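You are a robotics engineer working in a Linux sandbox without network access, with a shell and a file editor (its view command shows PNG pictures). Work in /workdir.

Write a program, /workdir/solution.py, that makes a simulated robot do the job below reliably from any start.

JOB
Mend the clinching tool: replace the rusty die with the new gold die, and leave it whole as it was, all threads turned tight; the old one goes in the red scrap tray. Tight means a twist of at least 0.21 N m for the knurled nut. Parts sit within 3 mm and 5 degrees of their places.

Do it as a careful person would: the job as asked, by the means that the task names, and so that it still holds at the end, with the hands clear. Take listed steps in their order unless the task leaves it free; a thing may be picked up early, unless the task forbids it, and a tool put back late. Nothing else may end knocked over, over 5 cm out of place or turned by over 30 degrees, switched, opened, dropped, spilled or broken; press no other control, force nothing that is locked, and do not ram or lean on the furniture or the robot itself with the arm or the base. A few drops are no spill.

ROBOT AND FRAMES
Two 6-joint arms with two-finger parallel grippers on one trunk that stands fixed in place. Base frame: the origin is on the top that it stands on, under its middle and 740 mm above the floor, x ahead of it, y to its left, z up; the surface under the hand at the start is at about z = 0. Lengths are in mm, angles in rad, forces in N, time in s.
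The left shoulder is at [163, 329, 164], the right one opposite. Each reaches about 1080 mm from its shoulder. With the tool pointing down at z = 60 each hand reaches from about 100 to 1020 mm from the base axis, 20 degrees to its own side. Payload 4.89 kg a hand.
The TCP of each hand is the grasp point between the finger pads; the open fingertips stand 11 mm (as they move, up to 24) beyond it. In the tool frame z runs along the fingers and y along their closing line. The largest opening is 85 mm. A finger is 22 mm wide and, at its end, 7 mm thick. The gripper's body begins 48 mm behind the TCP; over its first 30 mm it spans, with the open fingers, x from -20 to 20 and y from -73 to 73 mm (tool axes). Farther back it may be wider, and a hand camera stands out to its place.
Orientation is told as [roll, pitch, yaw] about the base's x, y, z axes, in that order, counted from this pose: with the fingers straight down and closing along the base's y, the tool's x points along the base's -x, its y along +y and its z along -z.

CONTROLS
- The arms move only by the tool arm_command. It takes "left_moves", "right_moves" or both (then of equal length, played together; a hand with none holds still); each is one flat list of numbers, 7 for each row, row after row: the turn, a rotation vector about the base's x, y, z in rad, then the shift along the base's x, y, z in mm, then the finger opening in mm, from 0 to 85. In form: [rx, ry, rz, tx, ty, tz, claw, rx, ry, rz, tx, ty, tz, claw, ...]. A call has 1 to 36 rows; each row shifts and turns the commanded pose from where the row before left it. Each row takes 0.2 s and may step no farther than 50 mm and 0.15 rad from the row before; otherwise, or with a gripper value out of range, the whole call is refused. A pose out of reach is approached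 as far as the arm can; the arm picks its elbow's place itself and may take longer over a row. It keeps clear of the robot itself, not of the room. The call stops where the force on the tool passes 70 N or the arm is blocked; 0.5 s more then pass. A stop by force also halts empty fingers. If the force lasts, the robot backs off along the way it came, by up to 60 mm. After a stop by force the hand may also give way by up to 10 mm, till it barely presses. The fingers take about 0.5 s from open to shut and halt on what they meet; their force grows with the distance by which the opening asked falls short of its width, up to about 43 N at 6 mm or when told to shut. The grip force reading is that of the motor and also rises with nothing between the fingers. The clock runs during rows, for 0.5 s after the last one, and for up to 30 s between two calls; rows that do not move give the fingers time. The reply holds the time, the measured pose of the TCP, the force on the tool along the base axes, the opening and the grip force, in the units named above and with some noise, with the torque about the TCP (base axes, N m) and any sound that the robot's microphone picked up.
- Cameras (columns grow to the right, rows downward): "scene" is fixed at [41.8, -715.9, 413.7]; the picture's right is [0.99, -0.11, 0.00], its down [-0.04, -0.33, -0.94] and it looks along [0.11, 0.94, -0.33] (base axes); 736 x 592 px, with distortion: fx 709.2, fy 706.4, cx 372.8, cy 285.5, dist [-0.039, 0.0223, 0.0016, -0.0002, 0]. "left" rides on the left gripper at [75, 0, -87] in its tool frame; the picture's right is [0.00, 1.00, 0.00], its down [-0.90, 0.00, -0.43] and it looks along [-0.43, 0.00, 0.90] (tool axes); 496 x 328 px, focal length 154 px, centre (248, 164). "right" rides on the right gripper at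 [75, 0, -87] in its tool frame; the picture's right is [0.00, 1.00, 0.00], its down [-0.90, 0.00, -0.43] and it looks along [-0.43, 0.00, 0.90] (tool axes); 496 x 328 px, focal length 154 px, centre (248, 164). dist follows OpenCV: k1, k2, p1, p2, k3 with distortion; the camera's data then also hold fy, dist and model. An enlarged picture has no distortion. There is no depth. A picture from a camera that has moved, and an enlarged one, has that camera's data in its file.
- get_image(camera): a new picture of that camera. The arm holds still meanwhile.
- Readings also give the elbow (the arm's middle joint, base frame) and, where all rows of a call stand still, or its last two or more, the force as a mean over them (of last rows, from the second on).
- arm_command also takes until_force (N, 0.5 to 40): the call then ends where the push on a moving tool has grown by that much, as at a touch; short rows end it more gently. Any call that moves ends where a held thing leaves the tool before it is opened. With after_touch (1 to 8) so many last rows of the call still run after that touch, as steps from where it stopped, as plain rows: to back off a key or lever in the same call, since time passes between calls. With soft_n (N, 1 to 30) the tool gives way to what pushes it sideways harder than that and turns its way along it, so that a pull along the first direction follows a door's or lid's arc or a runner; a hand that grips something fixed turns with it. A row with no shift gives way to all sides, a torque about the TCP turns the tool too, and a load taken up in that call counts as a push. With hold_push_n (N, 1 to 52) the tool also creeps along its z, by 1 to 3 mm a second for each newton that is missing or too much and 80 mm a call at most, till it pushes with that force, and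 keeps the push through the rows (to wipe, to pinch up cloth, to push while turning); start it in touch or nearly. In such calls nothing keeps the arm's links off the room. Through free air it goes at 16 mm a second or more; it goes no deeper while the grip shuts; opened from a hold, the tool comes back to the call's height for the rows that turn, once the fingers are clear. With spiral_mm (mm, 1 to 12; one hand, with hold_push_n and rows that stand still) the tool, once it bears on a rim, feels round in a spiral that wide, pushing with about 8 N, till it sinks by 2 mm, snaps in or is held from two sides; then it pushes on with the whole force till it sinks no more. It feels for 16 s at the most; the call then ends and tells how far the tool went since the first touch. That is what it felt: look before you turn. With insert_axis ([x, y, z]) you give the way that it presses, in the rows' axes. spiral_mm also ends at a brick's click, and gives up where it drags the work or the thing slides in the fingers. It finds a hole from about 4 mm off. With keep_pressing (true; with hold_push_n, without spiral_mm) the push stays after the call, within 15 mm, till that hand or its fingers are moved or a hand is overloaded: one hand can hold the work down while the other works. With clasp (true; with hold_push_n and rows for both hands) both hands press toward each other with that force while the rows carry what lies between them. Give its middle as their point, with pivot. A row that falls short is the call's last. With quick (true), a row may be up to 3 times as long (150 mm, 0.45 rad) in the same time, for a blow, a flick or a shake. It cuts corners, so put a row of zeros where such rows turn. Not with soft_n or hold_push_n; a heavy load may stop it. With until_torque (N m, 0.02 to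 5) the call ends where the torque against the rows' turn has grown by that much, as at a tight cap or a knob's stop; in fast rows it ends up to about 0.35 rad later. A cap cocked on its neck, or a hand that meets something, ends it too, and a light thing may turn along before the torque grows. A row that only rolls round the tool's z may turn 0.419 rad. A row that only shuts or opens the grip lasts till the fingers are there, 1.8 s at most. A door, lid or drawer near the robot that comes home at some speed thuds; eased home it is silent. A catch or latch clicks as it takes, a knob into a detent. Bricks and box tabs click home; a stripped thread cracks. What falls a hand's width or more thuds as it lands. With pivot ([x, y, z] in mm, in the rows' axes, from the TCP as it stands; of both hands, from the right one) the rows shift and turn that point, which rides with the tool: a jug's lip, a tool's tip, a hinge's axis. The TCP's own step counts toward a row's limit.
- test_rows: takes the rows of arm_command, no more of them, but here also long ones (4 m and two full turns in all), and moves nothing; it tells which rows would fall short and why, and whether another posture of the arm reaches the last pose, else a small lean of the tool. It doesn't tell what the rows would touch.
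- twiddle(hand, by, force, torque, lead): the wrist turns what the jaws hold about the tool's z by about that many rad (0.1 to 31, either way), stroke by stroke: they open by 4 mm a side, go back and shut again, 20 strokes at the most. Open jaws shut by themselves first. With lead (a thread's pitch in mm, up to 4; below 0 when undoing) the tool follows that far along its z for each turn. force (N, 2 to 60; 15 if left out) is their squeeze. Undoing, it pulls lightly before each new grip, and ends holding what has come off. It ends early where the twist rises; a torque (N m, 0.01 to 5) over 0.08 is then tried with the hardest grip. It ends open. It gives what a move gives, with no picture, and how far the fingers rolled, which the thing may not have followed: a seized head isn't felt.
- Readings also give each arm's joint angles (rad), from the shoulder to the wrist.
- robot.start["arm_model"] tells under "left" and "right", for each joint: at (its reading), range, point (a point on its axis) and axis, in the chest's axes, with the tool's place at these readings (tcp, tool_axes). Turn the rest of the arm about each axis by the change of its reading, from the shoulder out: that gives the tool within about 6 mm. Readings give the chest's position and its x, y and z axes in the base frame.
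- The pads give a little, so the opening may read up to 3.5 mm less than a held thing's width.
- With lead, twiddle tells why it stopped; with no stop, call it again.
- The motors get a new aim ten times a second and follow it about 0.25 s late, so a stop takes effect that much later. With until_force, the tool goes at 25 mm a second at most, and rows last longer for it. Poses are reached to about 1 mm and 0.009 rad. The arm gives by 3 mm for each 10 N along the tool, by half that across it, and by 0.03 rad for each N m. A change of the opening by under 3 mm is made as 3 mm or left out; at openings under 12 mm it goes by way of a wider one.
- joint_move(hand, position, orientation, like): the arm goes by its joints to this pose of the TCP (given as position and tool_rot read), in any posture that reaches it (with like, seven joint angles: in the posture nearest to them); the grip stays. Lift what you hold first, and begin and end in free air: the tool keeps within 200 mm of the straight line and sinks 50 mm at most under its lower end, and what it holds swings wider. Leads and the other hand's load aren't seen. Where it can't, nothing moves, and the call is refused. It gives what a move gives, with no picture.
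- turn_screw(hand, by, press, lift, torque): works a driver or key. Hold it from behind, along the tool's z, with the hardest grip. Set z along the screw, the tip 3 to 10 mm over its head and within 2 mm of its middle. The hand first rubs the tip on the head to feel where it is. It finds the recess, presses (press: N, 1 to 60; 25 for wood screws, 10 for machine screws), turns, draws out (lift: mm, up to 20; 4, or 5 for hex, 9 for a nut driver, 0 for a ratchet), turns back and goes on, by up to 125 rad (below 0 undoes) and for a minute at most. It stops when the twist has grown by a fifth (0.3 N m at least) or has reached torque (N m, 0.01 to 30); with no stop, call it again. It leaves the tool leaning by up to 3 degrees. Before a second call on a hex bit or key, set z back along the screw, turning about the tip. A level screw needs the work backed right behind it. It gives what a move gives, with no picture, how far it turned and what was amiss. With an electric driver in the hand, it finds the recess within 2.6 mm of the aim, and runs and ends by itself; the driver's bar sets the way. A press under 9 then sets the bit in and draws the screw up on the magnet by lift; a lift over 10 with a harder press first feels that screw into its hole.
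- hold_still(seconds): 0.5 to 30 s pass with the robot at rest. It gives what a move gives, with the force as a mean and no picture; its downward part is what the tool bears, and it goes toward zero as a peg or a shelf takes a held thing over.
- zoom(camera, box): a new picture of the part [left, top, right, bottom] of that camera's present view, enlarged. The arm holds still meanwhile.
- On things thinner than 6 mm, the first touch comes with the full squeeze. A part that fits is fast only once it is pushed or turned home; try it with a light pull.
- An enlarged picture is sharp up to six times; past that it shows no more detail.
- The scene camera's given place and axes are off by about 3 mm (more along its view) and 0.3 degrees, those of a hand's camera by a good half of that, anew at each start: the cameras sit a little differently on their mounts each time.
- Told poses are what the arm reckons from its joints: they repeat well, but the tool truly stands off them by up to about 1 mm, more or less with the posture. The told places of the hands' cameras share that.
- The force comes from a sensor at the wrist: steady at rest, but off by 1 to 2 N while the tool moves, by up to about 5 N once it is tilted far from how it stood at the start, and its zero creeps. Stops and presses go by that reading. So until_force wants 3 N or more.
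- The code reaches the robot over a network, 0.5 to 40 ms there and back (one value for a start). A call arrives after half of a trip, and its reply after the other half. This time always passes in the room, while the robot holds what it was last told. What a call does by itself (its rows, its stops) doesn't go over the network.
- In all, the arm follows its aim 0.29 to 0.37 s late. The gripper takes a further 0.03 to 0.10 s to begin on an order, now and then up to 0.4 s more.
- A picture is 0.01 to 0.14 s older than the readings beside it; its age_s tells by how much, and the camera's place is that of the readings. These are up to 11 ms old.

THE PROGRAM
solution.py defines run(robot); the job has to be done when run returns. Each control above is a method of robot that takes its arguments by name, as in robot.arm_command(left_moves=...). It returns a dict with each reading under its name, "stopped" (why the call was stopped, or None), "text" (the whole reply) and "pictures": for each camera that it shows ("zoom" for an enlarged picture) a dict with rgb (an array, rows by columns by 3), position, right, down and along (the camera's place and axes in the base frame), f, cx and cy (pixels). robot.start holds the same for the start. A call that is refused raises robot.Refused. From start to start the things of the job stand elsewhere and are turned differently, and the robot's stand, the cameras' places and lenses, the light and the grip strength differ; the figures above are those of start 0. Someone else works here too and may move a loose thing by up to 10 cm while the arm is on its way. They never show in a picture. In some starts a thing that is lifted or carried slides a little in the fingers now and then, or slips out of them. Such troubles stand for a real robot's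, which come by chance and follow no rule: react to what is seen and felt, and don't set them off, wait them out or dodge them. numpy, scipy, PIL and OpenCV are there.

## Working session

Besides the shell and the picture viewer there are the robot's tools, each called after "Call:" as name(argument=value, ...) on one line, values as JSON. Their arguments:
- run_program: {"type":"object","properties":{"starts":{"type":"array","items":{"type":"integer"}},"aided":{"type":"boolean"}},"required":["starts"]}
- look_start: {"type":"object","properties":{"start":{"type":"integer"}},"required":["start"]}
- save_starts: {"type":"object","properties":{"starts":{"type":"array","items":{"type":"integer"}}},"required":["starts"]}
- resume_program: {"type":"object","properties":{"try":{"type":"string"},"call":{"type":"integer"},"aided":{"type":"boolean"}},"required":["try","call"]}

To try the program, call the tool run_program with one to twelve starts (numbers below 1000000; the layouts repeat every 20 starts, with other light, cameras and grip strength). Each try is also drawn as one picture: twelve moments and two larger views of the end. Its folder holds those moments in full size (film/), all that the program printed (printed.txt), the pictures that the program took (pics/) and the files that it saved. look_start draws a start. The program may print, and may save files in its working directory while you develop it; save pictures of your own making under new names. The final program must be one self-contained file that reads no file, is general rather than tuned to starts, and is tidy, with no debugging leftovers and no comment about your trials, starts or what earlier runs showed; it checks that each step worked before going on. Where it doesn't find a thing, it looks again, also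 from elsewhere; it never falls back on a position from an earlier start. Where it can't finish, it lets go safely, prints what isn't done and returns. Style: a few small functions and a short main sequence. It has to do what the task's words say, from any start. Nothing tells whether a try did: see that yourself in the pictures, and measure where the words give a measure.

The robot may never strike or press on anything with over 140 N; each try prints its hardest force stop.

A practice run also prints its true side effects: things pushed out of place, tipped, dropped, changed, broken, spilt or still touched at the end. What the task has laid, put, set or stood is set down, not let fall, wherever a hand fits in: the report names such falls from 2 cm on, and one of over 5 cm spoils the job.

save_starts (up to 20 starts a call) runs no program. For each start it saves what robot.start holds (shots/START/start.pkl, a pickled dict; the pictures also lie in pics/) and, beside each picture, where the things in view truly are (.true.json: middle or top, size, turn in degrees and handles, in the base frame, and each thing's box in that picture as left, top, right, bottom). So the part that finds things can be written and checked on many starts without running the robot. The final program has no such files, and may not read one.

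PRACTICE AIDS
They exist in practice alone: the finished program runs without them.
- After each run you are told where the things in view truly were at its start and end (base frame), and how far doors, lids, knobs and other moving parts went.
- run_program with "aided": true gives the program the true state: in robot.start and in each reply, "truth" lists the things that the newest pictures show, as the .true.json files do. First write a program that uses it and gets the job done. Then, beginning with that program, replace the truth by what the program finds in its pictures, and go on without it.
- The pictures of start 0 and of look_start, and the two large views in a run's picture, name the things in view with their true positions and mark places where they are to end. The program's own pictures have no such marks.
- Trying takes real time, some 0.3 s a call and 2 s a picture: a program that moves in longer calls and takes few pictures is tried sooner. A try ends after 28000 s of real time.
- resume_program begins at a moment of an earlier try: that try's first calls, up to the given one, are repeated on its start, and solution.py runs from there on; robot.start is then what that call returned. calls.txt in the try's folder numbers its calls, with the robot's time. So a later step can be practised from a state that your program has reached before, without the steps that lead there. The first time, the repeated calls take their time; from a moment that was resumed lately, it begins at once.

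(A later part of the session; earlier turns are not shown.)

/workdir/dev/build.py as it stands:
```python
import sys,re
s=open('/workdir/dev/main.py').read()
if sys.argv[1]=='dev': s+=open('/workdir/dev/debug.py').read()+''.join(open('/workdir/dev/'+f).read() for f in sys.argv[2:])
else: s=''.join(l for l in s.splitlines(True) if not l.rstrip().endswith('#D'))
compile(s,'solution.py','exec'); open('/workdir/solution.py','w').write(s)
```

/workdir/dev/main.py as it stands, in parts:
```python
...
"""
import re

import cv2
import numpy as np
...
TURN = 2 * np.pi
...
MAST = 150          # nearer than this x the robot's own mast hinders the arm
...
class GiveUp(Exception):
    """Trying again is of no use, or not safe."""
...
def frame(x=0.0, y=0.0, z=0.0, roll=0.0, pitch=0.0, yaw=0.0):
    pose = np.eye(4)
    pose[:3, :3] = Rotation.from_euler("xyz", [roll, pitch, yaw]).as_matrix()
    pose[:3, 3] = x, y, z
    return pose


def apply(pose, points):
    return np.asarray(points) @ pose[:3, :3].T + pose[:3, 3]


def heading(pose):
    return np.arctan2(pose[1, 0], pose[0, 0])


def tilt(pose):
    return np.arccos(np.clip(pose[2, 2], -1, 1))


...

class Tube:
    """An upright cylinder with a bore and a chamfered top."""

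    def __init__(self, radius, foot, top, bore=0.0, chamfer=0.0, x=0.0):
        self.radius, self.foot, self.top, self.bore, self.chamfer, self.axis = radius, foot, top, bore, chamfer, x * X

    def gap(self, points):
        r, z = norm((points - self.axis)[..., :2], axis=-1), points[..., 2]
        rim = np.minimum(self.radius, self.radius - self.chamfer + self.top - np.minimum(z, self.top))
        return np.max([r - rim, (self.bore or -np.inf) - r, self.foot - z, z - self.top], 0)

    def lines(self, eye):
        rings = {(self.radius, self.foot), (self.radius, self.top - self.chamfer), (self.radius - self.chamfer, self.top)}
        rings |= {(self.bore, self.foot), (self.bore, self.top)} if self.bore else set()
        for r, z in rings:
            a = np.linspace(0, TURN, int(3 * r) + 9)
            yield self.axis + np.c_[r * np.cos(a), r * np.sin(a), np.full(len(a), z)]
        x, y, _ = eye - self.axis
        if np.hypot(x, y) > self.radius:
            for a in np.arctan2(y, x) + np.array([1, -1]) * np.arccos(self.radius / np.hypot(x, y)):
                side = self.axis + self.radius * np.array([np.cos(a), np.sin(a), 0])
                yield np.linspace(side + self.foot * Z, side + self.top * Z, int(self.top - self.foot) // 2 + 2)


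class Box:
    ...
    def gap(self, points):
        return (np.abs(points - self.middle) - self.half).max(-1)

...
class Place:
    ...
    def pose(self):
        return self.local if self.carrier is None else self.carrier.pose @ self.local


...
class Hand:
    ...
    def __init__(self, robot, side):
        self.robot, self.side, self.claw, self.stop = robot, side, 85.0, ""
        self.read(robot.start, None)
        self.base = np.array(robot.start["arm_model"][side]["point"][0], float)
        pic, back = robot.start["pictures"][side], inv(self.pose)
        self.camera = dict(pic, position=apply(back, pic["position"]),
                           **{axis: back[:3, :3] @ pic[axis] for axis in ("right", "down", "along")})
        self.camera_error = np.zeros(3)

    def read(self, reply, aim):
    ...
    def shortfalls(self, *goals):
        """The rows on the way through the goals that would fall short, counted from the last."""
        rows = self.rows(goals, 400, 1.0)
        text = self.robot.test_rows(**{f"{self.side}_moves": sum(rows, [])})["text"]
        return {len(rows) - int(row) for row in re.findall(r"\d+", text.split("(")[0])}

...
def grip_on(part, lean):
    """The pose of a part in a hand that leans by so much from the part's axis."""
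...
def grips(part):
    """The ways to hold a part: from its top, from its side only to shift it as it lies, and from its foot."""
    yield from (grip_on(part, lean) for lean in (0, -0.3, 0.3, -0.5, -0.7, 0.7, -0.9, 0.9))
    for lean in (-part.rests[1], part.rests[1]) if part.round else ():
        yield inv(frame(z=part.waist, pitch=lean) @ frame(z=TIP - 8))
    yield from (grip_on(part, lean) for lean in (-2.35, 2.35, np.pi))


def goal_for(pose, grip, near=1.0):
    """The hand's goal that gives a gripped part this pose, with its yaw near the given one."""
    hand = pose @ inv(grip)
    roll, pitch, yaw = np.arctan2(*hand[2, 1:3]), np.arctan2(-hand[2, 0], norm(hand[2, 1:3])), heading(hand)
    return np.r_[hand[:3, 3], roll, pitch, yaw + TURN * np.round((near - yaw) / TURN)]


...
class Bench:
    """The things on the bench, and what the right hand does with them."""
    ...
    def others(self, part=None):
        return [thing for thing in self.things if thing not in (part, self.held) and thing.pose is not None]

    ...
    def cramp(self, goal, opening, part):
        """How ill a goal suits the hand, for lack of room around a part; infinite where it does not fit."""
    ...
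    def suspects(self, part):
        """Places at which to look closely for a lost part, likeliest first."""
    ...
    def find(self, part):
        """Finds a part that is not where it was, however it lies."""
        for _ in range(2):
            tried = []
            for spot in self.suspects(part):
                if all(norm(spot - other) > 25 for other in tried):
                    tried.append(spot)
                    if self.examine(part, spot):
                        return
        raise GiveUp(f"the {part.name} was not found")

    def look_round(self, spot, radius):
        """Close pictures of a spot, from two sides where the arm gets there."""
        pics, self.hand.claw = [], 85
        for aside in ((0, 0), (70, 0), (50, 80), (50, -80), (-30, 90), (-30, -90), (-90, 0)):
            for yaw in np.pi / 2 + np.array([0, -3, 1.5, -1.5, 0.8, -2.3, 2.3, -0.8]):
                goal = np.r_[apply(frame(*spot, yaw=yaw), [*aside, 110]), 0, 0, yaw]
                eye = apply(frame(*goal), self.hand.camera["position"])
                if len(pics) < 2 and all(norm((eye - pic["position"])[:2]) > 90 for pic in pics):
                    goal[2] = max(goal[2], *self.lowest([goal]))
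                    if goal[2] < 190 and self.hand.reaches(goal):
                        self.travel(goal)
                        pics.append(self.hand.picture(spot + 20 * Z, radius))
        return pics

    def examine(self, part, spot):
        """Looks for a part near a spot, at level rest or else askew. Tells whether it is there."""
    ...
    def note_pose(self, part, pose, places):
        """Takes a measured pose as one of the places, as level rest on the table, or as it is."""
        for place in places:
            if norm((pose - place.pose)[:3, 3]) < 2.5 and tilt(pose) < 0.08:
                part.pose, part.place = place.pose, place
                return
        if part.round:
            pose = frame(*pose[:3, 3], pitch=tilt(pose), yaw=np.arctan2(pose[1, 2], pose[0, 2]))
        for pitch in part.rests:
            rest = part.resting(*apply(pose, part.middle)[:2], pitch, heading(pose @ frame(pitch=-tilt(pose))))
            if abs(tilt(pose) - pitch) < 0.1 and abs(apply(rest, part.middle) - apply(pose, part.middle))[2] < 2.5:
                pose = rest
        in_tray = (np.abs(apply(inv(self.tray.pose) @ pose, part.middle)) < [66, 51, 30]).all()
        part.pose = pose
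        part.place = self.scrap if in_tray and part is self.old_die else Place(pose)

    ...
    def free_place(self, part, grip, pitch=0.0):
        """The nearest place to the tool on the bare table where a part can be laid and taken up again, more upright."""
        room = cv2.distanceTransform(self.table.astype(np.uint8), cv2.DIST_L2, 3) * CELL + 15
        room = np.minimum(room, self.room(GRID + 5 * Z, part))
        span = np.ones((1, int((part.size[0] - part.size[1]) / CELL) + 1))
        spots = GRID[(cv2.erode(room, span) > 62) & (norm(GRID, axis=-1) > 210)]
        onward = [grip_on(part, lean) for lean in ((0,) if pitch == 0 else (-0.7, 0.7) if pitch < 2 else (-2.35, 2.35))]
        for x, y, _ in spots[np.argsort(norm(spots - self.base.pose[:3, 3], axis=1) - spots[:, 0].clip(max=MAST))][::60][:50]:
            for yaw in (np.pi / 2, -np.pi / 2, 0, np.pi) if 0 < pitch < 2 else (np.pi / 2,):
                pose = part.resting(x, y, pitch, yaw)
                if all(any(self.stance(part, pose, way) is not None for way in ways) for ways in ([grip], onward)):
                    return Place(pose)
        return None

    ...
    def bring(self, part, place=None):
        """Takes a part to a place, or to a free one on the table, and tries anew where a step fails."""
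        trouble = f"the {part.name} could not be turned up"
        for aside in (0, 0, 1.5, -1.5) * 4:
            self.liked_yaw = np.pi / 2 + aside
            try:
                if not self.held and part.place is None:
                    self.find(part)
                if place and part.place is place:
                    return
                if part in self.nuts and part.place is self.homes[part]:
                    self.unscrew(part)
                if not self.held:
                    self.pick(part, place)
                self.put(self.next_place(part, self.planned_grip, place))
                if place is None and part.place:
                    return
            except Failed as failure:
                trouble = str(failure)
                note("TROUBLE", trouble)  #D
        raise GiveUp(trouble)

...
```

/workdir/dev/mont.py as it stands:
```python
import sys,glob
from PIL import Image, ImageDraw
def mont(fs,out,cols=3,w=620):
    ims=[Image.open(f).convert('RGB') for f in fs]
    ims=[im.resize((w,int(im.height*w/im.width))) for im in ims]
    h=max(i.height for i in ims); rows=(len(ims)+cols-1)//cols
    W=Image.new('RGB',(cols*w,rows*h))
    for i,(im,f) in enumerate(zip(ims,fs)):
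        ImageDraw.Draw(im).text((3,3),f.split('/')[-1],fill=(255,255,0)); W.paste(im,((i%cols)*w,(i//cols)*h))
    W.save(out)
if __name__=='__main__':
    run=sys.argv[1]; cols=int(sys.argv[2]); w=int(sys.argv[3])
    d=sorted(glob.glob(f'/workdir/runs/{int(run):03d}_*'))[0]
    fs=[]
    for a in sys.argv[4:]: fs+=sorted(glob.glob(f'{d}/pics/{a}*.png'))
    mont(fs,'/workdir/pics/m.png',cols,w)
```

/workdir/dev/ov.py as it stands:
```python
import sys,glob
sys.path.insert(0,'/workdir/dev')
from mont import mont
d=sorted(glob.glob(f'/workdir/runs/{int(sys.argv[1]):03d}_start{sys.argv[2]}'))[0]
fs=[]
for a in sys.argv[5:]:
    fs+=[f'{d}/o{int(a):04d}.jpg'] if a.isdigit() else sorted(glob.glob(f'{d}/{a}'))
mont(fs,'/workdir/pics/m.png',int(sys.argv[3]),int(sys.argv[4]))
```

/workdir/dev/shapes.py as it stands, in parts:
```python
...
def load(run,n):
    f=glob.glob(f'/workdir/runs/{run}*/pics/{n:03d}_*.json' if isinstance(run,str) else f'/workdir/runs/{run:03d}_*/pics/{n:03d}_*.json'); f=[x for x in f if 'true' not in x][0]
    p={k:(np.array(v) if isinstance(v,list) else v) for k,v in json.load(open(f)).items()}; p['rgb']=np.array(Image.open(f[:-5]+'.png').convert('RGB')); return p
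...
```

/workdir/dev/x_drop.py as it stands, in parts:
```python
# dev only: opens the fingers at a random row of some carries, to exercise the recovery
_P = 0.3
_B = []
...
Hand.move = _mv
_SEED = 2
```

Call:
run_program(starts=[100,120,105,112], aided=true)

```text
start 100: the program ran to its end; ended at 164 s after 208 calls; force stops 0; side effects: none; picture: runs/030_start100/film.png
truly, at the start (base frame, mm): gold die middle [86.0, 44.0, 13.0], turned -21.0 degrees; guide bridge middle [180.0, 200.0, 53.0], turned -90.0 degrees; red spring sleeve middle [180.0, 200.0, 71.0], turned -90.0 degrees; punch middle [180.0, 200.0, 70.0], turned -90.0 degrees; knurled nut middle [180.0, 260.0, 65.0], turned -90.0 degrees; knurled nut middle [180.0, 140.0, 65.0], turned -90.0 degrees; red scrap tray top [167.0, -113.0, 4.0], turned -52.0 degrees; leaflet middle [489.0, 129.0, 133.0], turned -80.0 degrees; parts block middle [260.0, 580.0, 13.0], turned -90.0 degrees
truly, at the end (base frame, mm): gold die middle [294.0, 201.0, 13.0], turned 158.0 degrees; guide bridge middle [180.0, 200.0, 53.0], turned -90.0 degrees; red spring sleeve middle [180.0, 200.0, 71.0], turned -89.0 degrees; punch middle [180.0, 200.0, 70.0], turned -87.0 degrees; knurled nut middle [180.0, 260.0, 65.0], turned -90.0 degrees; knurled nut middle [180.0, 140.0, 65.0], turned -90.0 degrees; red scrap tray top [167.0, -113.0, 4.0], turned -52.0 degrees; leaflet middle [489.0, 129.0, 133.0], turned -80.0 degrees; red scrap tray middle [167.0, -113.0, 18.0], turned -52.0 degrees
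ok

start 120: the program ran to its end; ended at 144 s after 206 calls; force stops 0; side effects: none; picture: runs/030_start120/film.png
truly, at the start (base frame, mm): gold die middle [86.0, 44.0, 13.0], turned -21.0 degrees; guide bridge middle [180.0, 200.0, 53.0], turned -90.0 degrees; red spring sleeve middle [180.0, 200.0, 71.0], turned -90.0 degrees; punch middle [180.0, 200.0, 70.0], turned -90.0 degrees; knurled nut middle [180.0, 260.0, 65.0], turned -90.0 degrees; knurled nut middle [180.0, 140.0, 65.0], turned -90.0 degrees; red scrap tray top [167.0, -113.0, 4.0], turned -52.0 degrees; leaflet middle [489.0, 129.0, 133.0], turned -80.0 degrees; parts block middle [260.0, 580.0, 13.0], turned -90.0 degrees; red scrap tray middle [167.0, -113.0, 18.0], turned -52.0 degrees
truly, at the end (base frame, mm): gold die middle [294.0, 199.0, 13.0], turned 158.0 degrees; guide bridge middle [180.0, 200.0, 53.0], turned -90.0 degrees; red spring sleeve middle [180.0, 200.0, 71.0], turned -90.0 degrees; punch middle [180.0, 200.0, 70.0], turned -90.0 degrees; knurled nut middle [180.0, 260.0, 65.0], turned -90.0 degrees; knurled nut middle [180.0, 140.0, 65.0], turned -90.0 degrees; red scrap tray top [167.0, -113.0, 4.0], turned -52.0 degrees; leaflet middle [489.0, 129.0, 133.0], turned -80.0 degrees; red scrap tray middle [167.0, -113.0, 18.0], turned -52.0 degrees
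ok

start 105: the program ran to its end; ended at 141 s after 162 calls; force stops 0; side effects: none; picture: runs/030_start105/film.png
truly, at the start (base frame, mm): gold die middle [365.0, 273.0, 13.0], turned -151.0 degrees; guide bridge middle [280.0, 150.0, 53.0], turned -90.0 degrees; red spring sleeve middle [280.0, 150.0, 71.0], turned -90.0 degrees; punch middle [280.0, 150.0, 70.0], turned -90.0 degrees; knurled nut middle [280.0, 210.0, 65.0], turned -90.0 degrees; knurled nut middle [280.0, 90.0, 65.0], turned -90.0 degrees; red scrap tray top [270.0, -239.0, 4.0], turned -82.0 degrees; leaflet middle [518.0, 129.0, 133.0], turned -89.0 degrees; parts block middle [360.0, 530.0, 13.0], turned -90.0 degrees
truly, at the end (base frame, mm): gold die middle [168.0, 150.0, 13.0], turned -121.0 degrees; guide bridge middle [280.0, 150.0, 53.0], turned -90.0 degrees; red spring sleeve middle [280.0, 150.0, 71.0], turned -90.0 degrees; punch middle [280.0, 150.0, 70.0], turned -77.0 degrees; knurled nut middle [280.0, 210.0, 65.0], turned -90.0 degrees; knurled nut middle [280.0, 90.0, 65.0], turned -90.0 degrees; leaflet middle [518.0, 129.0, 133.0], turned -89.0 degrees
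ok

start 112: the program ran to its end; ended at 141 s after 101 calls; force stops 0; side effects: none; picture: runs/030_start112/film.png
truly, at the start (base frame, mm): gold die middle [262.0, 165.0, 13.0], turned -153.0 degrees; guide bridge middle [180.0, 150.0, 53.0], turned -90.0 degrees; red spring sleeve middle [180.0, 150.0, 71.0], turned -90.0 degrees; punch middle [180.0, 150.0, 70.0], turned -90.0 degrees; knurled nut middle [180.0, 210.0, 65.0], turned -90.0 degrees; knurled nut middle [180.0, 90.0, 65.0], turned -90.0 degrees; red scrap tray top [191.0, -267.0, 4.0], turned -81.0 degrees; leaflet middle [487.0, 115.0, 133.0], turned -86.0 degrees; parts block middle [260.0, 530.0, 13.0], turned -90.0 degrees
truly, at the end (base frame, mm): gold die middle [295.0, 117.0, 13.0], turned 132.0 degrees; guide bridge middle [180.0, 150.0, 53.0], turned -90.0 degrees; red spring sleeve middle [180.0, 150.0, 71.0], turned -91.0 degrees; punch middle [180.0, 150.0, 70.0], turned -88.0 degrees; knurled nut middle [180.0, 210.0, 65.0], turned -90.0 degrees; knurled nut middle [180.0, 90.0, 65.0], turned -90.0 degrees; red scrap tray top [191.0, -267.0, 4.0], turned -81.0 degrees; leaflet middle [487.0, 115.0, 133.0], turned -86.0 degrees
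ok
```

```bash
cd /workdir && grep -h "examine\|pick \|TROUBLE\|  !\|drag" runs/030_start*/log.txt | cut -c1-170; sed -i 's/^_SEED = 2/_SEED = 3/; s/^_P = 0.3/_P = 0.22/' dev/x_drop.py; python3 dev/build.py dev x_drop.py
```

```text
[35s #42] pick punch lean 0.3 at [180.33 196.6  135.88  -0.    -0.3    1.57]
[59s #119] examined punch [275.79 552.69   0.  ]
[76s #139] examine punch [260.4 508.3   4.1] yaw 89.1 tilt 4 r 0.60  ([259.0, 505.0], 5.0, -90.0, 0)
[91s #167] pick punch lean 0.3 at [261.59 503.9   97.9   -0.    -0.3    1.55]
[126s #180]   ! ['the right tool went since the first touch: [1.7, 0.8, 0.1]']
[136s #190] pick gold die lean 0.3 at [ 81.06  46.49 145.05   0.    -0.3   -1.57]
[38s #42] pick punch lean 0.3 at [280.37 145.3  135.79   0.    -0.3    1.57]
[80s #93] examine punch [359.2 457.    5.9] yaw 90.2 tilt 2 r 0.74  ([359.0, 455.0], 5.0, -91.0, 0)
[80s #120]   ! route refused True [311.1  432.7  110.03  -0.     0.    -1.43] [357.62 450.54  74.85   0.    -0.34   1.33]
[101s #124] pick punch lean 0.3 at [358.2  449.5   99.03   0.    -0.34   1.33]
[124s #144] pick gold die lean 0.0 at [368.11 274.2   61.56   0.    -0.     1.05]
[35s #17] pick punch lean 0.0 at [179.78 150.19 133.53  -0.     0.     1.57]
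[76s #58] examine punch [257.8 454.4   4.8] yaw 89.6 tilt 2 r 0.63  ([260.0, 454.0], 5.0, -90.0, 0)
[82s #62] pick punch lean 0.0 at [259.36 452.7   96.03   0.     0.     1.56]
[116s #75]   ! ['the right tool went since the first touch: [-1.0, -0.6, -0.2]']
[124s #83] pick gold die lean 0.0 at [264.94 166.81  61.35  -0.     0.     2.88]
[37s #42] pick punch lean 0.3 at [181.1  195.4  135.7   -0.    -0.3    1.57]
[61s #119] examined punch [279.85 552.56   0.  ]
[80s #139] examine punch [262.8 504.3   4.9] yaw 89.7  r 0.62  ([260.0, 505.0], 5.0, -90.0, 0)
[88s #167] pick punch lean 0.3 at [262.46 500.66  98.23  -0.    -0.3    1.57]
[115s #188] pick gold die lean 0.3 at [ 83.4   47.9  145.29   0.    -0.3   -1.57]
```

```bash
cd /workdir && python3 - <<'E'
s=open('dev/main.py').read()
a="if norm((pose - place.pose)[:3, 3]) < 2.5 and tilt(pose) < 0.08:"
assert a in s
s=s.replace(a,"if (np.abs(pose - place.pose)[:3, 3] < [4, 4, 2.5]).all() and tilt(pose) < 0.1:")
open('dev/main.py','w').write(s)
E
python3 dev/build.py dev x_drop.py
```

```text
(no output)
```

Call:
run_program(starts=[121,122,125,126,129,130,133,135,136,139], aided=true)

```text
start 121: the program ran to its end; ended at 907 s after 481 calls; force stops 0; side effects: none; picture: runs/031_start121/film.png
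truly, at the start (base frame, mm): gold die middle [391.0, 78.0, 13.0], turned -149.0 degrees; guide bridge middle [280.0, 50.0, 53.0], turned -90.0 degrees; red spring sleeve middle [280.0, 50.0, 71.0], turned -90.0 degrees; punch middle [280.0, 50.0, 70.0], turned -90.0 degrees; knurled nut middle [280.0, 110.0, 65.0], turned -90.0 degrees; knurled nut middle [280.0, -10.0, 65.0], turned -90.0 degrees; red scrap tray top [332.0, -213.0, 4.0], turned -122.0 degrees; leaflet middle [589.0, -23.0, 133.0], turned -80.0 degrees; red scrap tray middle [332.0, -213.0, 18.0], turned -122.0 degrees; parts block middle [360.0, 430.0, 13.0], turned -90.0 degrees
truly, at the end (base frame, mm): gold die middle [391.0, 78.0, 13.0], turned -149.0 degrees; guide bridge middle [280.0, 50.0, 53.0], turned -90.0 degrees; red spring sleeve middle [394.0, -3.0, 15.0], turned -95.0 degrees; punch middle [361.0, 355.0, 33.0], turned -90.0 degrees; knurled nut middle [280.0, 110.0, 65.0], turned -90.0 degrees; knurled nut middle [57.0, -14.0, 9.0], turned -3.0 degrees; red scrap tray top [332.0, -213.0, 4.0], turned -122.0 degrees; parts block middle [360.0, 430.0, 13.0], turned -90.0 degrees
Stopped: the first nut was not found. Not done: take off the first nut, take off the second nut, take off the bridge, scrap the rusty die, seat the gold die, put on the bridge, tighten the first nut, tighten the second nut, put on the sleeve, put in the punch

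start 122: the program ran to its end; ended at 683 s after 449 calls; force stops 0; side effects: none; picture: runs/031_start122/film.png
truly, at the start (base frame, mm): gold die middle [176.0, 104.0, 13.0], turned -127.0 degrees; guide bridge middle [280.0, 50.0, 53.0], turned -90.0 degrees; red spring sleeve middle [280.0, 50.0, 71.0], turned -90.0 degrees; punch middle [280.0, 50.0, 70.0], turned -90.0 degrees; knurled nut middle [280.0, 110.0, 65.0], turned -90.0 degrees; knurled nut middle [280.0, -10.0, 65.0], turned -90.0 degrees; red scrap tray top [418.0, -339.0, 4.0], turned -53.0 degrees; leaflet middle [483.0, 50.0, 133.0], turned -87.0 degrees; red scrap tray middle [418.0, -339.0, 18.0], turned -53.0 degrees; parts block middle [360.0, 430.0, 13.0], turned -90.0 degrees
truly, at the end (base frame, mm): guide bridge middle [280.0, 51.0, 53.0], turned -90.0 degrees; red spring sleeve middle [279.0, 51.0, 71.0], turned -90.0 degrees; punch middle [280.0, 51.0, 70.0], turned -90.0 degrees; knurled nut middle [280.0, 110.0, 64.0], turned -29.0 degrees; knurled nut middle [280.0, -10.0, 64.0], turned -31.0 degrees; red scrap tray top [418.0, -339.0, 4.0], turned -53.0 degrees; leaflet middle [483.0, 50.0, 133.0], turned -87.0 degrees
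The tool is mended.

start 125: the program ran to its end; ended at 1352 s after 899 calls; force stops 0; side effects: none; picture: runs/031_start125/film.png
truly, at the start (base frame, mm): gold die middle [365.0, 273.0, 13.0], turned -151.0 degrees; guide bridge middle [280.0, 150.0, 53.0], turned -90.0 degrees; red spring sleeve middle [280.0, 150.0, 71.0], turned -90.0 degrees; punch middle [280.0, 150.0, 70.0], turned -90.0 degrees; knurled nut middle [280.0, 210.0, 65.0], turned -90.0 degrees; knurled nut middle [280.0, 90.0, 65.0], turned -90.0 degrees; leaflet middle [518.0, 129.0, 133.0], turned -89.0 degrees; parts block middle [360.0, 530.0, 13.0], turned -90.0 degrees
truly, at the end (base frame, mm): gold die middle [280.0, 150.0, 27.0], turned -122.0 degrees; guide bridge middle [281.0, 151.0, 53.0], turned -90.0 degrees; red spring sleeve middle [280.0, 150.0, 71.0], turned 106.0 degrees; punch middle [281.0, 150.0, 70.0], turned -90.0 degrees; knurled nut middle [280.0, 210.0, 64.0], turned -146.0 degrees; knurled nut middle [280.0, 90.0, 64.0], turned -3.0 degrees; rusty die middle [272.0, -239.0, 17.0], turned -140.0 degrees; red scrap tray top [270.0, -239.0, 4.0], turned -82.0 degrees; leaflet middle [520.0, 129.0, 133.0], turned -89.0 degrees
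The tool is mended.

start 126: the program ran to its end; ended at 842 s after 639 calls; force stops 0; side effects: none; picture: runs/031_start126/film.png
truly, at the start (base frame, mm): gold die middle [421.0, 174.0, 13.0], turned -71.0 degrees; guide bridge middle [280.0, 150.0, 53.0], turned -90.0 degrees; red spring sleeve middle [280.0, 150.0, 71.0], turned -90.0 degrees; punch middle [280.0, 150.0, 70.0], turned -90.0 degrees; knurled nut middle [280.0, 210.0, 65.0], turned -90.0 degrees; knurled nut middle [280.0, 90.0, 65.0], turned -90.0 degrees; red scrap tray top [297.0, -169.0, 4.0], turned -103.0 degrees; leaflet middle [570.0, 28.0, 133.0], turned -87.0 degrees; parts block middle [360.0, 530.0, 13.0], turned -90.0 degrees; red scrap tray middle [297.0, -169.0, 18.0], turned -103.0 degrees
truly, at the end (base frame, mm): gold die middle [280.0, 150.0, 27.0], turned -41.0 degrees; guide bridge middle [280.0, 150.0, 53.0], turned 90.0 degrees; red spring sleeve middle [280.0, 150.0, 71.0], turned -90.0 degrees; punch middle [280.0, 150.0, 70.0], turned 89.0 degrees; knurled nut middle [280.0, 210.0, 64.0], turned -35.0 degrees; knurled nut middle [280.0, 90.0, 64.0], turned -2.0 degrees; rusty die middle [297.0, -169.0, 17.0], turned -43.0 degrees; red scrap tray top [297.0, -168.0, 4.0], turned -103.0 degrees; leaflet middle [570.0, 28.0, 133.0], turned -87.0 degrees; red scrap tray middle [297.0, -168.0, 18.0], turned -103.0 degrees
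The tool is mended.

start 129: the program ran to its end; ended at 831 s after 709 calls; force stops 0; side effects: none; picture: runs/031_start129/film.png
truly, at the start (base frame, mm): guide bridge middle [230.0, 100.0, 53.0], turned -90.0 degrees; red spring sleeve middle [230.0, 100.0, 71.0], turned -90.0 degrees; punch middle [230.0, 100.0, 70.0], turned -90.0 degrees; knurled nut middle [230.0, 160.0, 65.0], turned -90.0 degrees; knurled nut middle [230.0, 40.0, 65.0], turned -90.0 degrees; red scrap tray top [171.0, -257.0, 4.0], turned -58.0 degrees; leaflet middle [454.0, 65.0, 133.0], turned -85.0 degrees; parts block middle [310.0, 480.0, 13.0], turned -90.0 degrees
truly, at the end (base frame, mm): guide bridge middle [230.0, 100.0, 53.0], turned -90.0 degrees; red spring sleeve middle [229.0, 100.0, 71.0], turned -90.0 degrees; punch middle [230.0, 100.0, 70.0], turned -90.0 degrees; knurled nut middle [230.0, 160.0, 64.0], turned -27.0 degrees; knurled nut middle [230.0, 40.0, 64.0], turned -29.0 degrees; rusty die middle [169.0, -255.0, 17.0], turned -51.0 degrees; red scrap tray top [171.0, -257.0, 4.0], turned -58.0 degrees; leaflet middle [454.0, 65.0, 133.0], turned -85.0 degrees; red scrap tray middle [171.0, -257.0, 18.0], turned -58.0 degrees
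The tool is mended.

start 130: the program ran to its end; ended at 1060 s after 546 calls; force stops 0; side effects: none; picture: runs/031_start130/film.png
truly, at the start (base frame, mm): gold die middle [15.0, 276.0, 13.0], turned -108.0 degrees; guide bridge middle [180.0, 100.0, 53.0], turned -90.0 degrees; red spring sleeve middle [180.0, 100.0, 71.0], turned -90.0 degrees; punch middle [180.0, 100.0, 70.0], turned -90.0 degrees; knurled nut middle [180.0, 160.0, 65.0], turned -90.0 degrees; knurled nut middle [180.0, 40.0, 65.0], turned -90.0 degrees; red scrap tray top [218.0, -243.0, 4.0], turned -80.0 degrees; parts block middle [260.0, 480.0, 13.0], turned -90.0 degrees; red scrap tray middle [218.0, -243.0, 18.0], turned -80.0 degrees
truly, at the end (base frame, mm): 
Stopped: the bridge or its place is out of reach. Not done: take off the bridge, scrap the rusty die, seat the gold die, put on the bridge, tighten the first nut, tighten the second nut, put on the sleeve, put in the punch

start 133: the program ran to its end; ended at 757 s after 593 calls; force stops 0; side effects: none; picture: runs/031_start133/film.png
truly, at the start (base frame, mm): gold die middle [201.0, 142.0, 13.0], turned 90.0 degrees; guide bridge middle [180.0, 0.0, 53.0], turned -90.0 degrees; red spring sleeve middle [180.0, 0.0, 71.0], turned -90.0 degrees; punch middle [180.0, 0.0, 70.0], turned -90.0 degrees; knurled nut middle [180.0, 60.0, 65.0], turned -90.0 degrees; knurled nut middle [180.0, -60.0, 65.0], turned -90.0 degrees; red scrap tray top [283.0, -321.0, 4.0], turned -64.0 degrees; leaflet middle [457.0, 64.0, 133.0], turned -77.0 degrees
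truly, at the end (base frame, mm): guide bridge middle [180.0, 0.0, 53.0], turned -90.0 degrees; red spring sleeve middle [179.0, 0.0, 71.0], turned -90.0 degrees; punch middle [179.0, 0.0, 70.0], turned -62.0 degrees; knurled nut middle [180.0, 60.0, 64.0], turned -28.0 degrees; knurled nut middle [180.0, -60.0, 64.0], turned 54.0 degrees; rusty die middle [283.0, -318.0, 17.0], turned 176.0 degrees; red scrap tray top [283.0, -321.0, 4.0], turned -64.0 degrees; leaflet middle [457.0, 64.0, 133.0], turned -77.0 degrees; red scrap tray middle [283.0, -321.0, 18.0], turned -64.0 degrees
The tool is mended.

start 135: the program ran to its end; ended at 761 s after 556 calls; force stops 0; side effects: none; picture: runs/031_start135/film.png
truly, at the start (base frame, mm): gold die middle [109.0, 105.0, 13.0], turned 163.0 degrees; guide bridge middle [230.0, 100.0, 53.0], turned -90.0 degrees; red spring sleeve middle [230.0, 100.0, 71.0], turned -90.0 degrees; punch middle [230.0, 100.0, 70.0], turned -90.0 degrees; knurled nut middle [230.0, 160.0, 65.0], turned -90.0 degrees; knurled nut middle [230.0, 40.0, 65.0], turned -90.0 degrees; red scrap tray top [178.0, -250.0, 4.0], turned -74.0 degrees; leaflet middle [439.0, 134.0, 133.0], turned -84.0 degrees; parts block middle [310.0, 480.0, 13.0], turned -90.0 degrees
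truly, at the end (base frame, mm): guide bridge middle [230.0, 100.0, 53.0], turned -90.0 degrees; red spring sleeve middle [230.0, 100.0, 71.0], turned -89.0 degrees; punch middle [230.0, 100.0, 70.0], turned -90.0 degrees; knurled nut middle [230.0, 160.0, 64.0], turned -29.0 degrees; knurled nut middle [230.0, 40.0, 64.0], turned -25.0 degrees; rusty die middle [177.0, -251.0, 17.0], turned -14.0 degrees; red scrap tray top [178.0, -250.0, 4.0], turned -74.0 degrees; leaflet middle [439.0, 134.0, 133.0], turned -84.0 degrees; red scrap tray middle [178.0, -250.0, 18.0], turned -74.0 degrees
The tool is mended.

start 136: the program ran to its end; ended at 880 s after 599 calls; force stops 0; side effects: none; picture: runs/031_start136/film.png
truly, at the start (base frame, mm): gold die middle [222.0, 324.0, 13.0], turned 35.0 degrees; guide bridge middle [180.0, 150.0, 53.0], turned -90.0 degrees; red spring sleeve middle [180.0, 150.0, 71.0], turned -90.0 degrees; punch middle [180.0, 150.0, 70.0], turned -90.0 degrees; knurled nut middle [180.0, 210.0, 65.0], turned -90.0 degrees; knurled nut middle [180.0, 90.0, 65.0], turned -90.0 degrees; rusty die middle [180.0, 150.0, 27.0], turned -90.0 degrees; red scrap tray top [240.0, -129.0, 4.0], turned -95.0 degrees; leaflet middle [468.0, 184.0, 133.0], turned -102.0 degrees; red scrap tray middle [240.0, -129.0, 18.0], turned -95.0 degrees; parts block middle [260.0, 530.0, 13.0], turned -90.0 degrees
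truly, at the end (base frame, mm): gold die middle [222.0, 324.0, 13.0], turned 35.0 degrees; guide bridge middle [66.0, 201.0, 9.0], turned -90.0 degrees; red spring sleeve middle [341.0, 203.0, 15.0], turned -83.0 degrees; punch middle [260.0, 454.0, 33.0], turned -91.0 degrees; knurled nut middle [324.0, 315.0, 9.0], turned -3.0 degrees; knurled nut middle [294.0, 240.0, 9.0], turned -4.0 degrees; rusty die middle [294.0, 128.0, 14.0], turned -106.0 degrees; red scrap tray top [240.0, -129.0, 4.0], turned -95.0 degrees; leaflet middle [468.0, 184.0, 133.0], turned -102.0 degrees; red scrap tray middle [240.0, -129.0, 18.0], turned -95.0 degrees
Stopped: the rusty die or its place is out of reach. Not done: scrap the rusty die, seat the gold die, put on the bridge, tighten the first nut, tighten the second nut, put on the sleeve, put in the punch

start 139: the program ran to its end; ended at 1225 s after 34318 calls; force stops 0; side effects: none; picture: runs/031_start139/film.png
truly, at the start (base frame, mm): gold die middle [192.0, 170.0, 13.0], turned -16.0 degrees; guide bridge middle [180.0, 0.0, 53.0], turned -90.0 degrees; red spring sleeve middle [180.0, 0.0, 71.0], turned -90.0 degrees; punch middle [180.0, 0.0, 70.0], turned -90.0 degrees; knurled nut middle [180.0, 60.0, 65.0], turned -90.0 degrees; knurled nut middle [180.0, -60.0, 65.0], turned -90.0 degrees; red scrap tray top [378.0, -346.0, 4.0], turned -105.0 degrees; leaflet middle [399.0, 40.0, 133.0], turned -98.0 degrees; red scrap tray middle [378.0, -346.0, 18.0], turned -105.0 degrees
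truly, at the end (base frame, mm): gold die middle [21.0, 219.0, 13.0], turned -174.0 degrees; guide bridge middle [108.0, 231.0, 9.0], turned -90.0 degrees; red spring sleeve middle [180.0, -175.0, 15.0], turned -90.0 degrees; knurled nut middle [242.0, -220.0, 9.0], turned -3.0 degrees; knurled nut middle [249.0, 216.0, 9.0], turned -7.0 degrees; rusty die middle [377.0, -346.0, 17.0], turned -43.0 degrees; red scrap tray top [378.0, -346.0, 4.0], turned -105.0 degrees; parts block middle [260.0, 380.0, 13.0], turned -90.0 degrees; leaflet middle [399.0, 40.0, 133.0], turned -98.0 degrees
Stopped: the gold die or its place is out of reach. Not done: seat the gold die, put on the bridge, tighten the first nut, tighten the second nut, put on the sleeve, put in the punch
```

```bash
cd /workdir; for s in 130 136 139; do echo == $s; grep -n "DROP\|TROUBLE\|examine\|drag\|pick " runs/031_start$s/log.txt | cut -c1-170 | awk '{k=$0; sub(/^[0-9]+:\[[^]]*\] /,"",k); k=substr(k,1,22); c[k]++; if (c[k]<=2) print}' | tail -16; done
```

```text
== 130
86:[421s #266] drag bridge True [ 0.09 -1.    0.  ] (np.int64(0), array([109.18, -30.33,  32.89,   0.  ,  -0.4 ,   2.62]))
90:[473s #286] examine bridge [102.  -27.7  15. ] yaw -84.8 tilt 177 r 0.80  ([102.0, -28.0], 0.0, -85.0, 180)
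91:[473s #289] drag bridge True [ 0.09 -1.    0.  ] (np.int64(0), array([109.14, -29.38,  32.89,   0.  ,  -0.4 ,   2.62]))
95:[526s #309] examine bridge [101.8 -26.9  15. ] yaw -84.9 tilt 179 r 0.81  ([102.0, -27.0], 0.0, -85.0, 180)
99:[582s #332] examine bridge [102.5 -21.6  15.4] yaw -78.8 tilt 179 r 0.80  ([102.0, -22.0], 0.0, -79.0, 180)
104:[629s #355] examine bridge [102.7 -21.9  15.2] yaw 101.3 tilt 179 r 0.80  ([102.0, -22.0], 0.0, -79.0, 180)
109:[677s #378] examine bridge [102.2 -20.3  16.2] yaw -77.7 tilt 178 r 0.81  ([102.0, -20.0], 0.0, -78.0, 180)
114:[742s #401] examine bridge [102.4 -20.2  15.7] yaw -77.6 tilt 179 r 0.80  ([102.0, -20.0], 0.0, -78.0, 180)
119:[790s #422] examine bridge [102.  -20.7  15.7] yaw 101.9 tilt 179 r 0.80  ([102.0, -21.0], 0.0, -78.0, 180)
123:[840s #445] examine bridge [100.1  -9.5  15. ] yaw -74.9 tilt 178 r 0.79  ([100.0, -10.0], 0.0, -75.0, 180)
124:[840s #448] drag bridge True [-0.31 -0.95  0.  ] (np.int64(0), array([110.43,  -6.49,  32.89,   0.  ,  -0.4 ,   3.14]))
128:[888s #468] examine bridge [100.   -9.5  15. ] yaw -74.8 tilt 177 r 0.79  ([100.0, -10.0], 0.0, -75.0, 180)
129:[888s #469] drag bridge True [-0.31 -0.95  0.  ] (np.int64(0), array([110.45,  -6.48,  32.89,   0.  ,  -0.4 ,   3.14]))
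133:[936s #489] examine bridge [100.2  -9.7  16. ] yaw 105.4 tilt 177 r 0.81  ([100.0, -10.0], 0.0, -75.0, 180)
138:[984s #510] examine bridge [100.  -10.5  15.5] yaw -74.9 tilt 179 r 0.81  ([100.0, -10.0], 0.0, -75.0, 180)
143:[1029s #533] examine bridge [ 99.8 -10.1  15. ] yaw -75.1 tilt 179 r 0.80  ([100.0, -10.0], 0.0, -75.0, 180)
== 136
42:[160s #100] pick first nut lean 0.0 at [180.17  89.94 116.62   0.     0.     1.57]
58:[265s #190] pick second nut lean 0.0 at [180.58 209.91 116.56   0.     0.     1.57]
67:[284s #235] pick bridge lean 0.0 at [180.3  150.12  91.56   0.     0.     1.57]
72:[295s #246] DROP bridge row 7 at [ 66.1 201.4  37.3]
73:[297s #248] TROUBLE the bridge slipped
75:[312s #260] examine bridge [ 94.  155.6   0.1] yaw -90.3  r 0.84  ([93.0, 156.0], 0.0, -90.0, 0)
76:[332s #265] pick bridge lean 0.0 at [ 93.81 155.73  47.44  -0.    -0.     1.57]
85:[348s #285] pick rusty die lean 0.0 at [180.3  149.94  75.53   0.     0.     1.57]
90:[358s #295] DROP rusty die row 7 at [258.   79.   80.6]
91:[360s #297] TROUBLE the rusty die slipped
93:[375s #309] examine rusty die [278.1 138.8   6.1] yaw 0.2 tilt 61 r 0.49  ([290.0, 139.0], -3.0, -88.0, 72)
94:[375s #310] drag rusty die True [-0.31 -0.95  0.  ] (np.int64(1), array([296.83, 152.49,  45.42,   0.  ,  -0.  ,   1.05]))
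95:[399s #317] TROUBLE the rusty die or its place is out of reach
97:[413s #329] examine rusty die [282.3 129.5  14.4] yaw 157.6 tilt 92 r 0.69  ([294.0, 126.0], -6.0, -106.0, 90)
98:[413s #330] drag rusty die True [-0.31 -0.95  0.  ] (np.int64(0), array([299.06, 118.71,  43.89,   0.  ,  -0.4 ,   1.57]))
101:[447s #349] examine rusty die [282.5 130.5  14. ] yaw 157.6 tilt 93 r 0.68  ([294.0, 127.0], -6.0, -106.0, 90)
== 139
94:[371s #252] examine gold die [287.   58.4  25.6] yaw -180.0 tilt 179 r 0.86  ([288.0, 58.0], 0.0, -178.0, 180)
95:[385s #1341] pick gold die lean 3.14 at [287.02  58.55  61.53  -0.    -0.    -0.13]
104:[423s #2452] examine gold die [ 15. 213.  26.] yaw 180.0 tilt 180 r 0.86  ([16.0, 213.0], 0.0, -80.0, 180)
105:[423s #4012] drag gold die True [ 0.09 -1.    0.  ] (np.int64(2), array([ 12.83, 237.93,  38.25,   0.  ,  -0.  ,   3.14]))
106:[464s #4020] TROUBLE the gold die or its place is out of reach
108:[480s #4032] examine gold die [ 17.6 174.7  25.8] yaw -180.0 tilt 180 r 0.86  ([19.0, 174.0], 0.0, -80.0, 180)
109:[480s #5580] drag gold die True [ 0.09 -1.    0.  ] (np.int64(2), array([ 15.39, 199.65,  38.25,   0.  ,  -0.  ,   0.  ]))
110:[514s #5587] TROUBLE the gold die or its place is out of reach
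112:[528s #5608] examine gold die [ 19.1 142.   24.3] yaw 180.0 tilt 177 r 0.84  ([20.0, 142.0], 0.0, -83.0, 180)
116:[576s #6228] examine gold die [ 38.8 110.1  25.5] yaw -180.0 tilt 179 r 0.86  ([40.0, 110.0], 0.0, -78.0, 180)
120:[620s #6661] examine gold die [67.  88.4 26.3] yaw -180.0 tilt 179 r 0.85  ([68.0, 88.0], 0.0, -83.0, 180)
121:[646s #8313] pick gold die lean 3.14 at [66.98 88.44 61.35 -0.    0.   -1.43]
130:[690s #9448] examine gold die [ 20.8 218.7  25.7] yaw -180.0 tilt 180 r 0.86  ([22.0, 218.0], 0.0, 179.0, 180)
140:[748s #12208] examine gold die [ 21.  219.3  25.7] yaw -180.0 tilt 180 r 0.87  ([22.0, 219.0], 0.0, 168.0, 180)
150:[807s #14971] examine gold die [ 21.2 218.1  26.5] yaw 180.0 tilt 180 r 0.86  ([22.0, 218.0], 0.0, 174.0, 180)
160:[871s #17740] examine gold die [ 20.4 218.3  26.4] yaw -180.0 tilt 180 r 0.87  ([21.0, 218.0], 0.0, 173.0, 180)
```

```bash
cd /workdir/dev && cat > t22.py <<'E'
import main as M, pickle, sys, numpy as np
from main import *
np.set_printoptions(precision=2,suppress=True,linewidth=200)
class R: pass
r=R(); r.start=pickle.load(open('/workdir/shots/0/start.pkl','rb'))
b=Bench(r); e=pickle.load(open('/workdir/runs/031_start136/e0349.pkl','rb'))
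for t in b.things:
    t.pose=e['poses'].get(t.name,t.pose); print(t.name,t.pose[:3,3],round(heading(t.pose),2),round(tilt(t.pose),2))
b.hand.reaches=lambda *a: True
part=b.old_die
b.note_pose(part,frame(282.5,130.5,14,pitch=np.radians(93),yaw=np.radians(-16)),[])
print(part.pose)
for g in grips(part):
    goals=[goal_for(part.pose@frame(yaw=y),g) for y in np.arange(0,TURN,np.pi/12)]
    print(round(tilt(g),2),min(b.cramp(x,40,part) for x in goals), min(tilt(frame(*x)) for x in goals))
E
python3 t22.py; sed -n 95,104p ../runs/031_start136/log.txt | cut -c1-200; cd ..; python3 dev/ov.py 031 136 2 600 329 349
```

```text
tool [180.39 150.01  -0.  ] 1.57 0.0
leaflet [374.27 203.34   0.  ] -0.21 0.47
parts block [261.53 529.26   0.  ] 1.56 0.0
scrap tray [ 237.8  -131.52    0.  ] 1.49 0.0
gold die [220.85 326.68   0.  ] 0.0 0.0
pegboard [647.   0.   0.] 0.0 0.0
robot's mast [0. 0. 0.] 0.0 0.0
rusty die [282.27 129.53  14.  ] -0.79 1.57
bridge [ 66.15 201.21   0.  ] 1.57 0.0
first nut [294.2  240.32   0.  ] 1.57 0.0
second nut [323.99 315.05   0.  ] 1.57 0.0
sleeve [293.77 161.46   0.  ] 1.57 0.0
punch [260.72 454.     5.  ] 1.56 0.0
[[  0.     0.28   0.96 282.48]
 [ -0.     0.96  -0.28 130.5 ]
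 [ -1.     0.     0.    14.  ]
 [  0.     0.     0.     1.  ]]
0.0 inf 1.5707963267948963
0.3 inf 1.2707963267948965
0.3 inf 1.2707963267948967
0.5 inf 1.0707963267948961
0.7 inf 0.8707963267948964
0.7 inf 0.8707963267948963
0.9 inf 0.6707963267948961
0.9 inf 0.6707963267948961
1.57 inf 0.0
1.57 inf 0.0
2.35 inf 0.7792036732051035
2.35 inf 0.7792036732051035
3.14 inf 1.5707963267948966
[399s #317] TROUBLE the rusty die or its place is out of reach
[402s #321] blobs rusty die [(296, 125, 0.4), (344, 204, -0.5)]
[413s #329] examine rusty die [282.3 129.5  14.4] yaw 157.6 tilt 92 r 0.69  ([294.0, 126.0], -6.0, -106.0, 90)
[413s #330] drag rusty die True [-0.31 -0.95  0.  ] (np.int64(0), array([299.06, 118.71,  43.89,   0.  ,  -0.4 ,   1.57]))
[432s #337] TROUBLE the rusty die or its place is out of reach
[437s #341] blobs rusty die [(296, 126, 0.5), (343, 205, -0.5)]
[447s #349] examine rusty die [282.5 130.5  14. ] yaw 157.6 tilt 93 r 0.68  ([294.0, 127.0], -6.0, -106.0, 90)
[447s #350] drag rusty die True [-0.31 -0.95  0.  ] (np.int64(0), array([303.8 , 120.89,  43.89,   0.  ,   0.4 ,  -1.05]))
[463s #357] TROUBLE the rusty die or its place is out of reach
[466s #361] blobs rusty die [(296, 125, 0.5), (344, 205, -0.5)]
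```

View /workdir/pics/m.png

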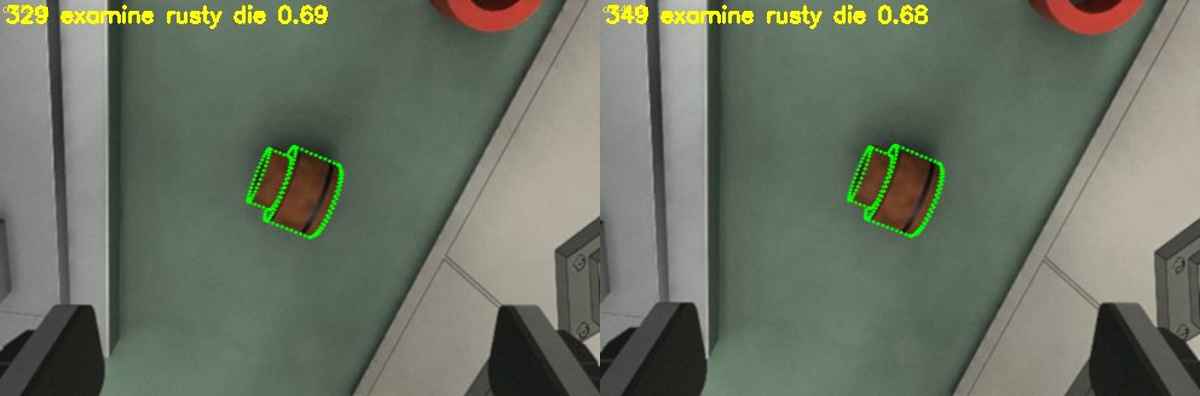

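```bash
cd /workdir && python3 - <<'E'
s=open('dev/main.py').read()
def rep(a,b):
    global s
    assert s.count(a)==1,(s.count(a),a)
    s=s.replace(a,b)
rep('''class Tube:
''','''def spread(points, gap):
    """Those of the points, in their order, that lie farther than a gap from all kept before them."""
    kept = []
    for point in points:
        if all(norm(point - other) > gap for other in kept):
            kept.append(point)
            yield point


class Tube:
''')
rep('''            tried = []
            for spot in self.suspects(part):
                if all(norm(spot - other) > 25 for other in tried):
                    tried.append(spot)
                    if self.examine(part, spot):
                        return
        raise''','''            if any(self.examine(part, spot) for spot in spread(self.suspects(part), 25)):
                return
        raise''')
rep('''        onward = [grip_on(part, lean) for lean in ((0,) if pitch == 0 else (-0.7, 0.7) if pitch < 2 else (-2.35, 2.35))]
        for x, y, _ in spots[np.argsort(norm(spots - self.base.pose[:3, 3], axis=1) - spots[:, 0].clip(max=MAST))][::60][:50]:
''','''        spots = spots[np.argsort(norm(spots - self.base.pose[:3, 3], axis=1) - spots[:, 0].clip(max=MAST))]
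        onward = [way for way in grips(part) if tilt(way) < max(tilt(grip) - 0.3, 0.1)][::-1]
        for x, y, _ in islice(spread(spots[::20], 35), 40):
''')
rep("import re\n","import re\nfrom itertools import islice\n")
rep('''        self.robot, self.side, self.claw, self.stop = robot, side, 85.0, ""
''','''        self.robot, self.side, self.claw, self.stop, self.probes = robot, side, 85.0, "", 0
''')
rep('''        rows = self.rows(goals, 400, 1.0)
''','''        self.probes += 1
        if self.probes > 3000:
            raise GiveUp("no way was found for the arm")
        rows = self.rows(goals, 400, 1.0)
''')
rep('''                    self.find(part)
                if place and''','''                    self.find(part)
                    for other in self.neighbours(part):     # they may have been knocked aside
                        self.find(other)
                if place and''')
rep('''    def look_round(self''','''    def neighbours(self, part):
        """The loose parts that were last seen close to where a part is now."""
        return [other for other in self.others(part) if other.place and other.place.carrier is None
                and other.gap(apply(part.pose, part.points)).min() < 25]

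    def look_round(self''')
open('dev/main.py','w').write(s)
E
python3 dev/build.py dev x_drop.py; sed -n 1,200p runs/031_start121/log.txt | grep -n "DROP\|blobs" | head -4 | cut -c1-160; for s in 122 125 126 129 133 135; do echo == $s; grep "DROP\|TROUBLE" runs/031_start$s/log.txt | cut -c1-100 | grep -v slipped; done
```

```text
10:[18s #7] blobs gold die [(398, 75, 0.5), (396, 79, -0.1)]
31:[72s #49] DROP sleeve row 7 at [393.1  -2.7  43.1]
33:[79s #56] blobs sleeve [(394, 4, 0.2)]
56:[210s #143] DROP first nut row 4 at [190.3   5.3  47.9]
== 122
[382s #254] DROP bridge row 11 at [228.8  50.1  98.2]
== 125
[72s #74] DROP sleeve row 0 at [247.  149.7 105.9]
[366s #266] DROP second nut row 3 at [366.3 208.8  71.1]
[502s #376] DROP bridge row 9 at [209.1 199.8  68.1]
[566s #398] TROUBLE the bridge or its place is out of reach
[628s #419] TROUBLE the bridge or its place is out of reach
[683s #439] TROUBLE the bridge or its place is out of reach
[743s #459] TROUBLE the bridge or its place is out of reach
[788s #479] TROUBLE the bridge or its place is out of reach
[837s #500] TROUBLE the bridge or its place is out of reach
[911s #536] TROUBLE the first nut is not where it should be
[942s #562] DROP first nut row 2 at [164.  172.   68.4]
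[1095s #662] TROUBLE the second nut is not where it should be
== 126
[280s #200] DROP second nut row 8 at [165.3 231.2  37.9]
[412s #309] TROUBLE the bridge is not where it should be
[451s #352] TROUBLE the bridge or its place is out of reach
[538s #404] DROP first nut row 4 at [296.9  90.3 109.9]
[789s #603] DROP punch row 14 at [363.6 180.8  81.3]
== 129
[301s #194] DROP bridge row 13 at [306.7 -70.6  49.4]
[346s #216] TROUBLE the bridge or its place is out of reach
[411s #305] DROP rusty die row 14 at [ 189.8 -169.1   83.4]
[524s #491] DROP gold die row 6 at [168.1 216.6  57.7]
== 133
[52s #28] DROP punch row 2 at [197.5  67.9 152.2]
[365s #283] DROP rusty die row 0 at [214.   -2.9  82.9]
[474s #410] DROP first nut row 5 at [195.8 -60.  110.8]
== 135
[290s #176] DROP second nut row 1 at [280.8 159.4 108. ]
[410s #331] TROUBLE the bridge is not where it should be
[579s #435] DROP second nut row 13 at [228.9 159.5 110. ]
```

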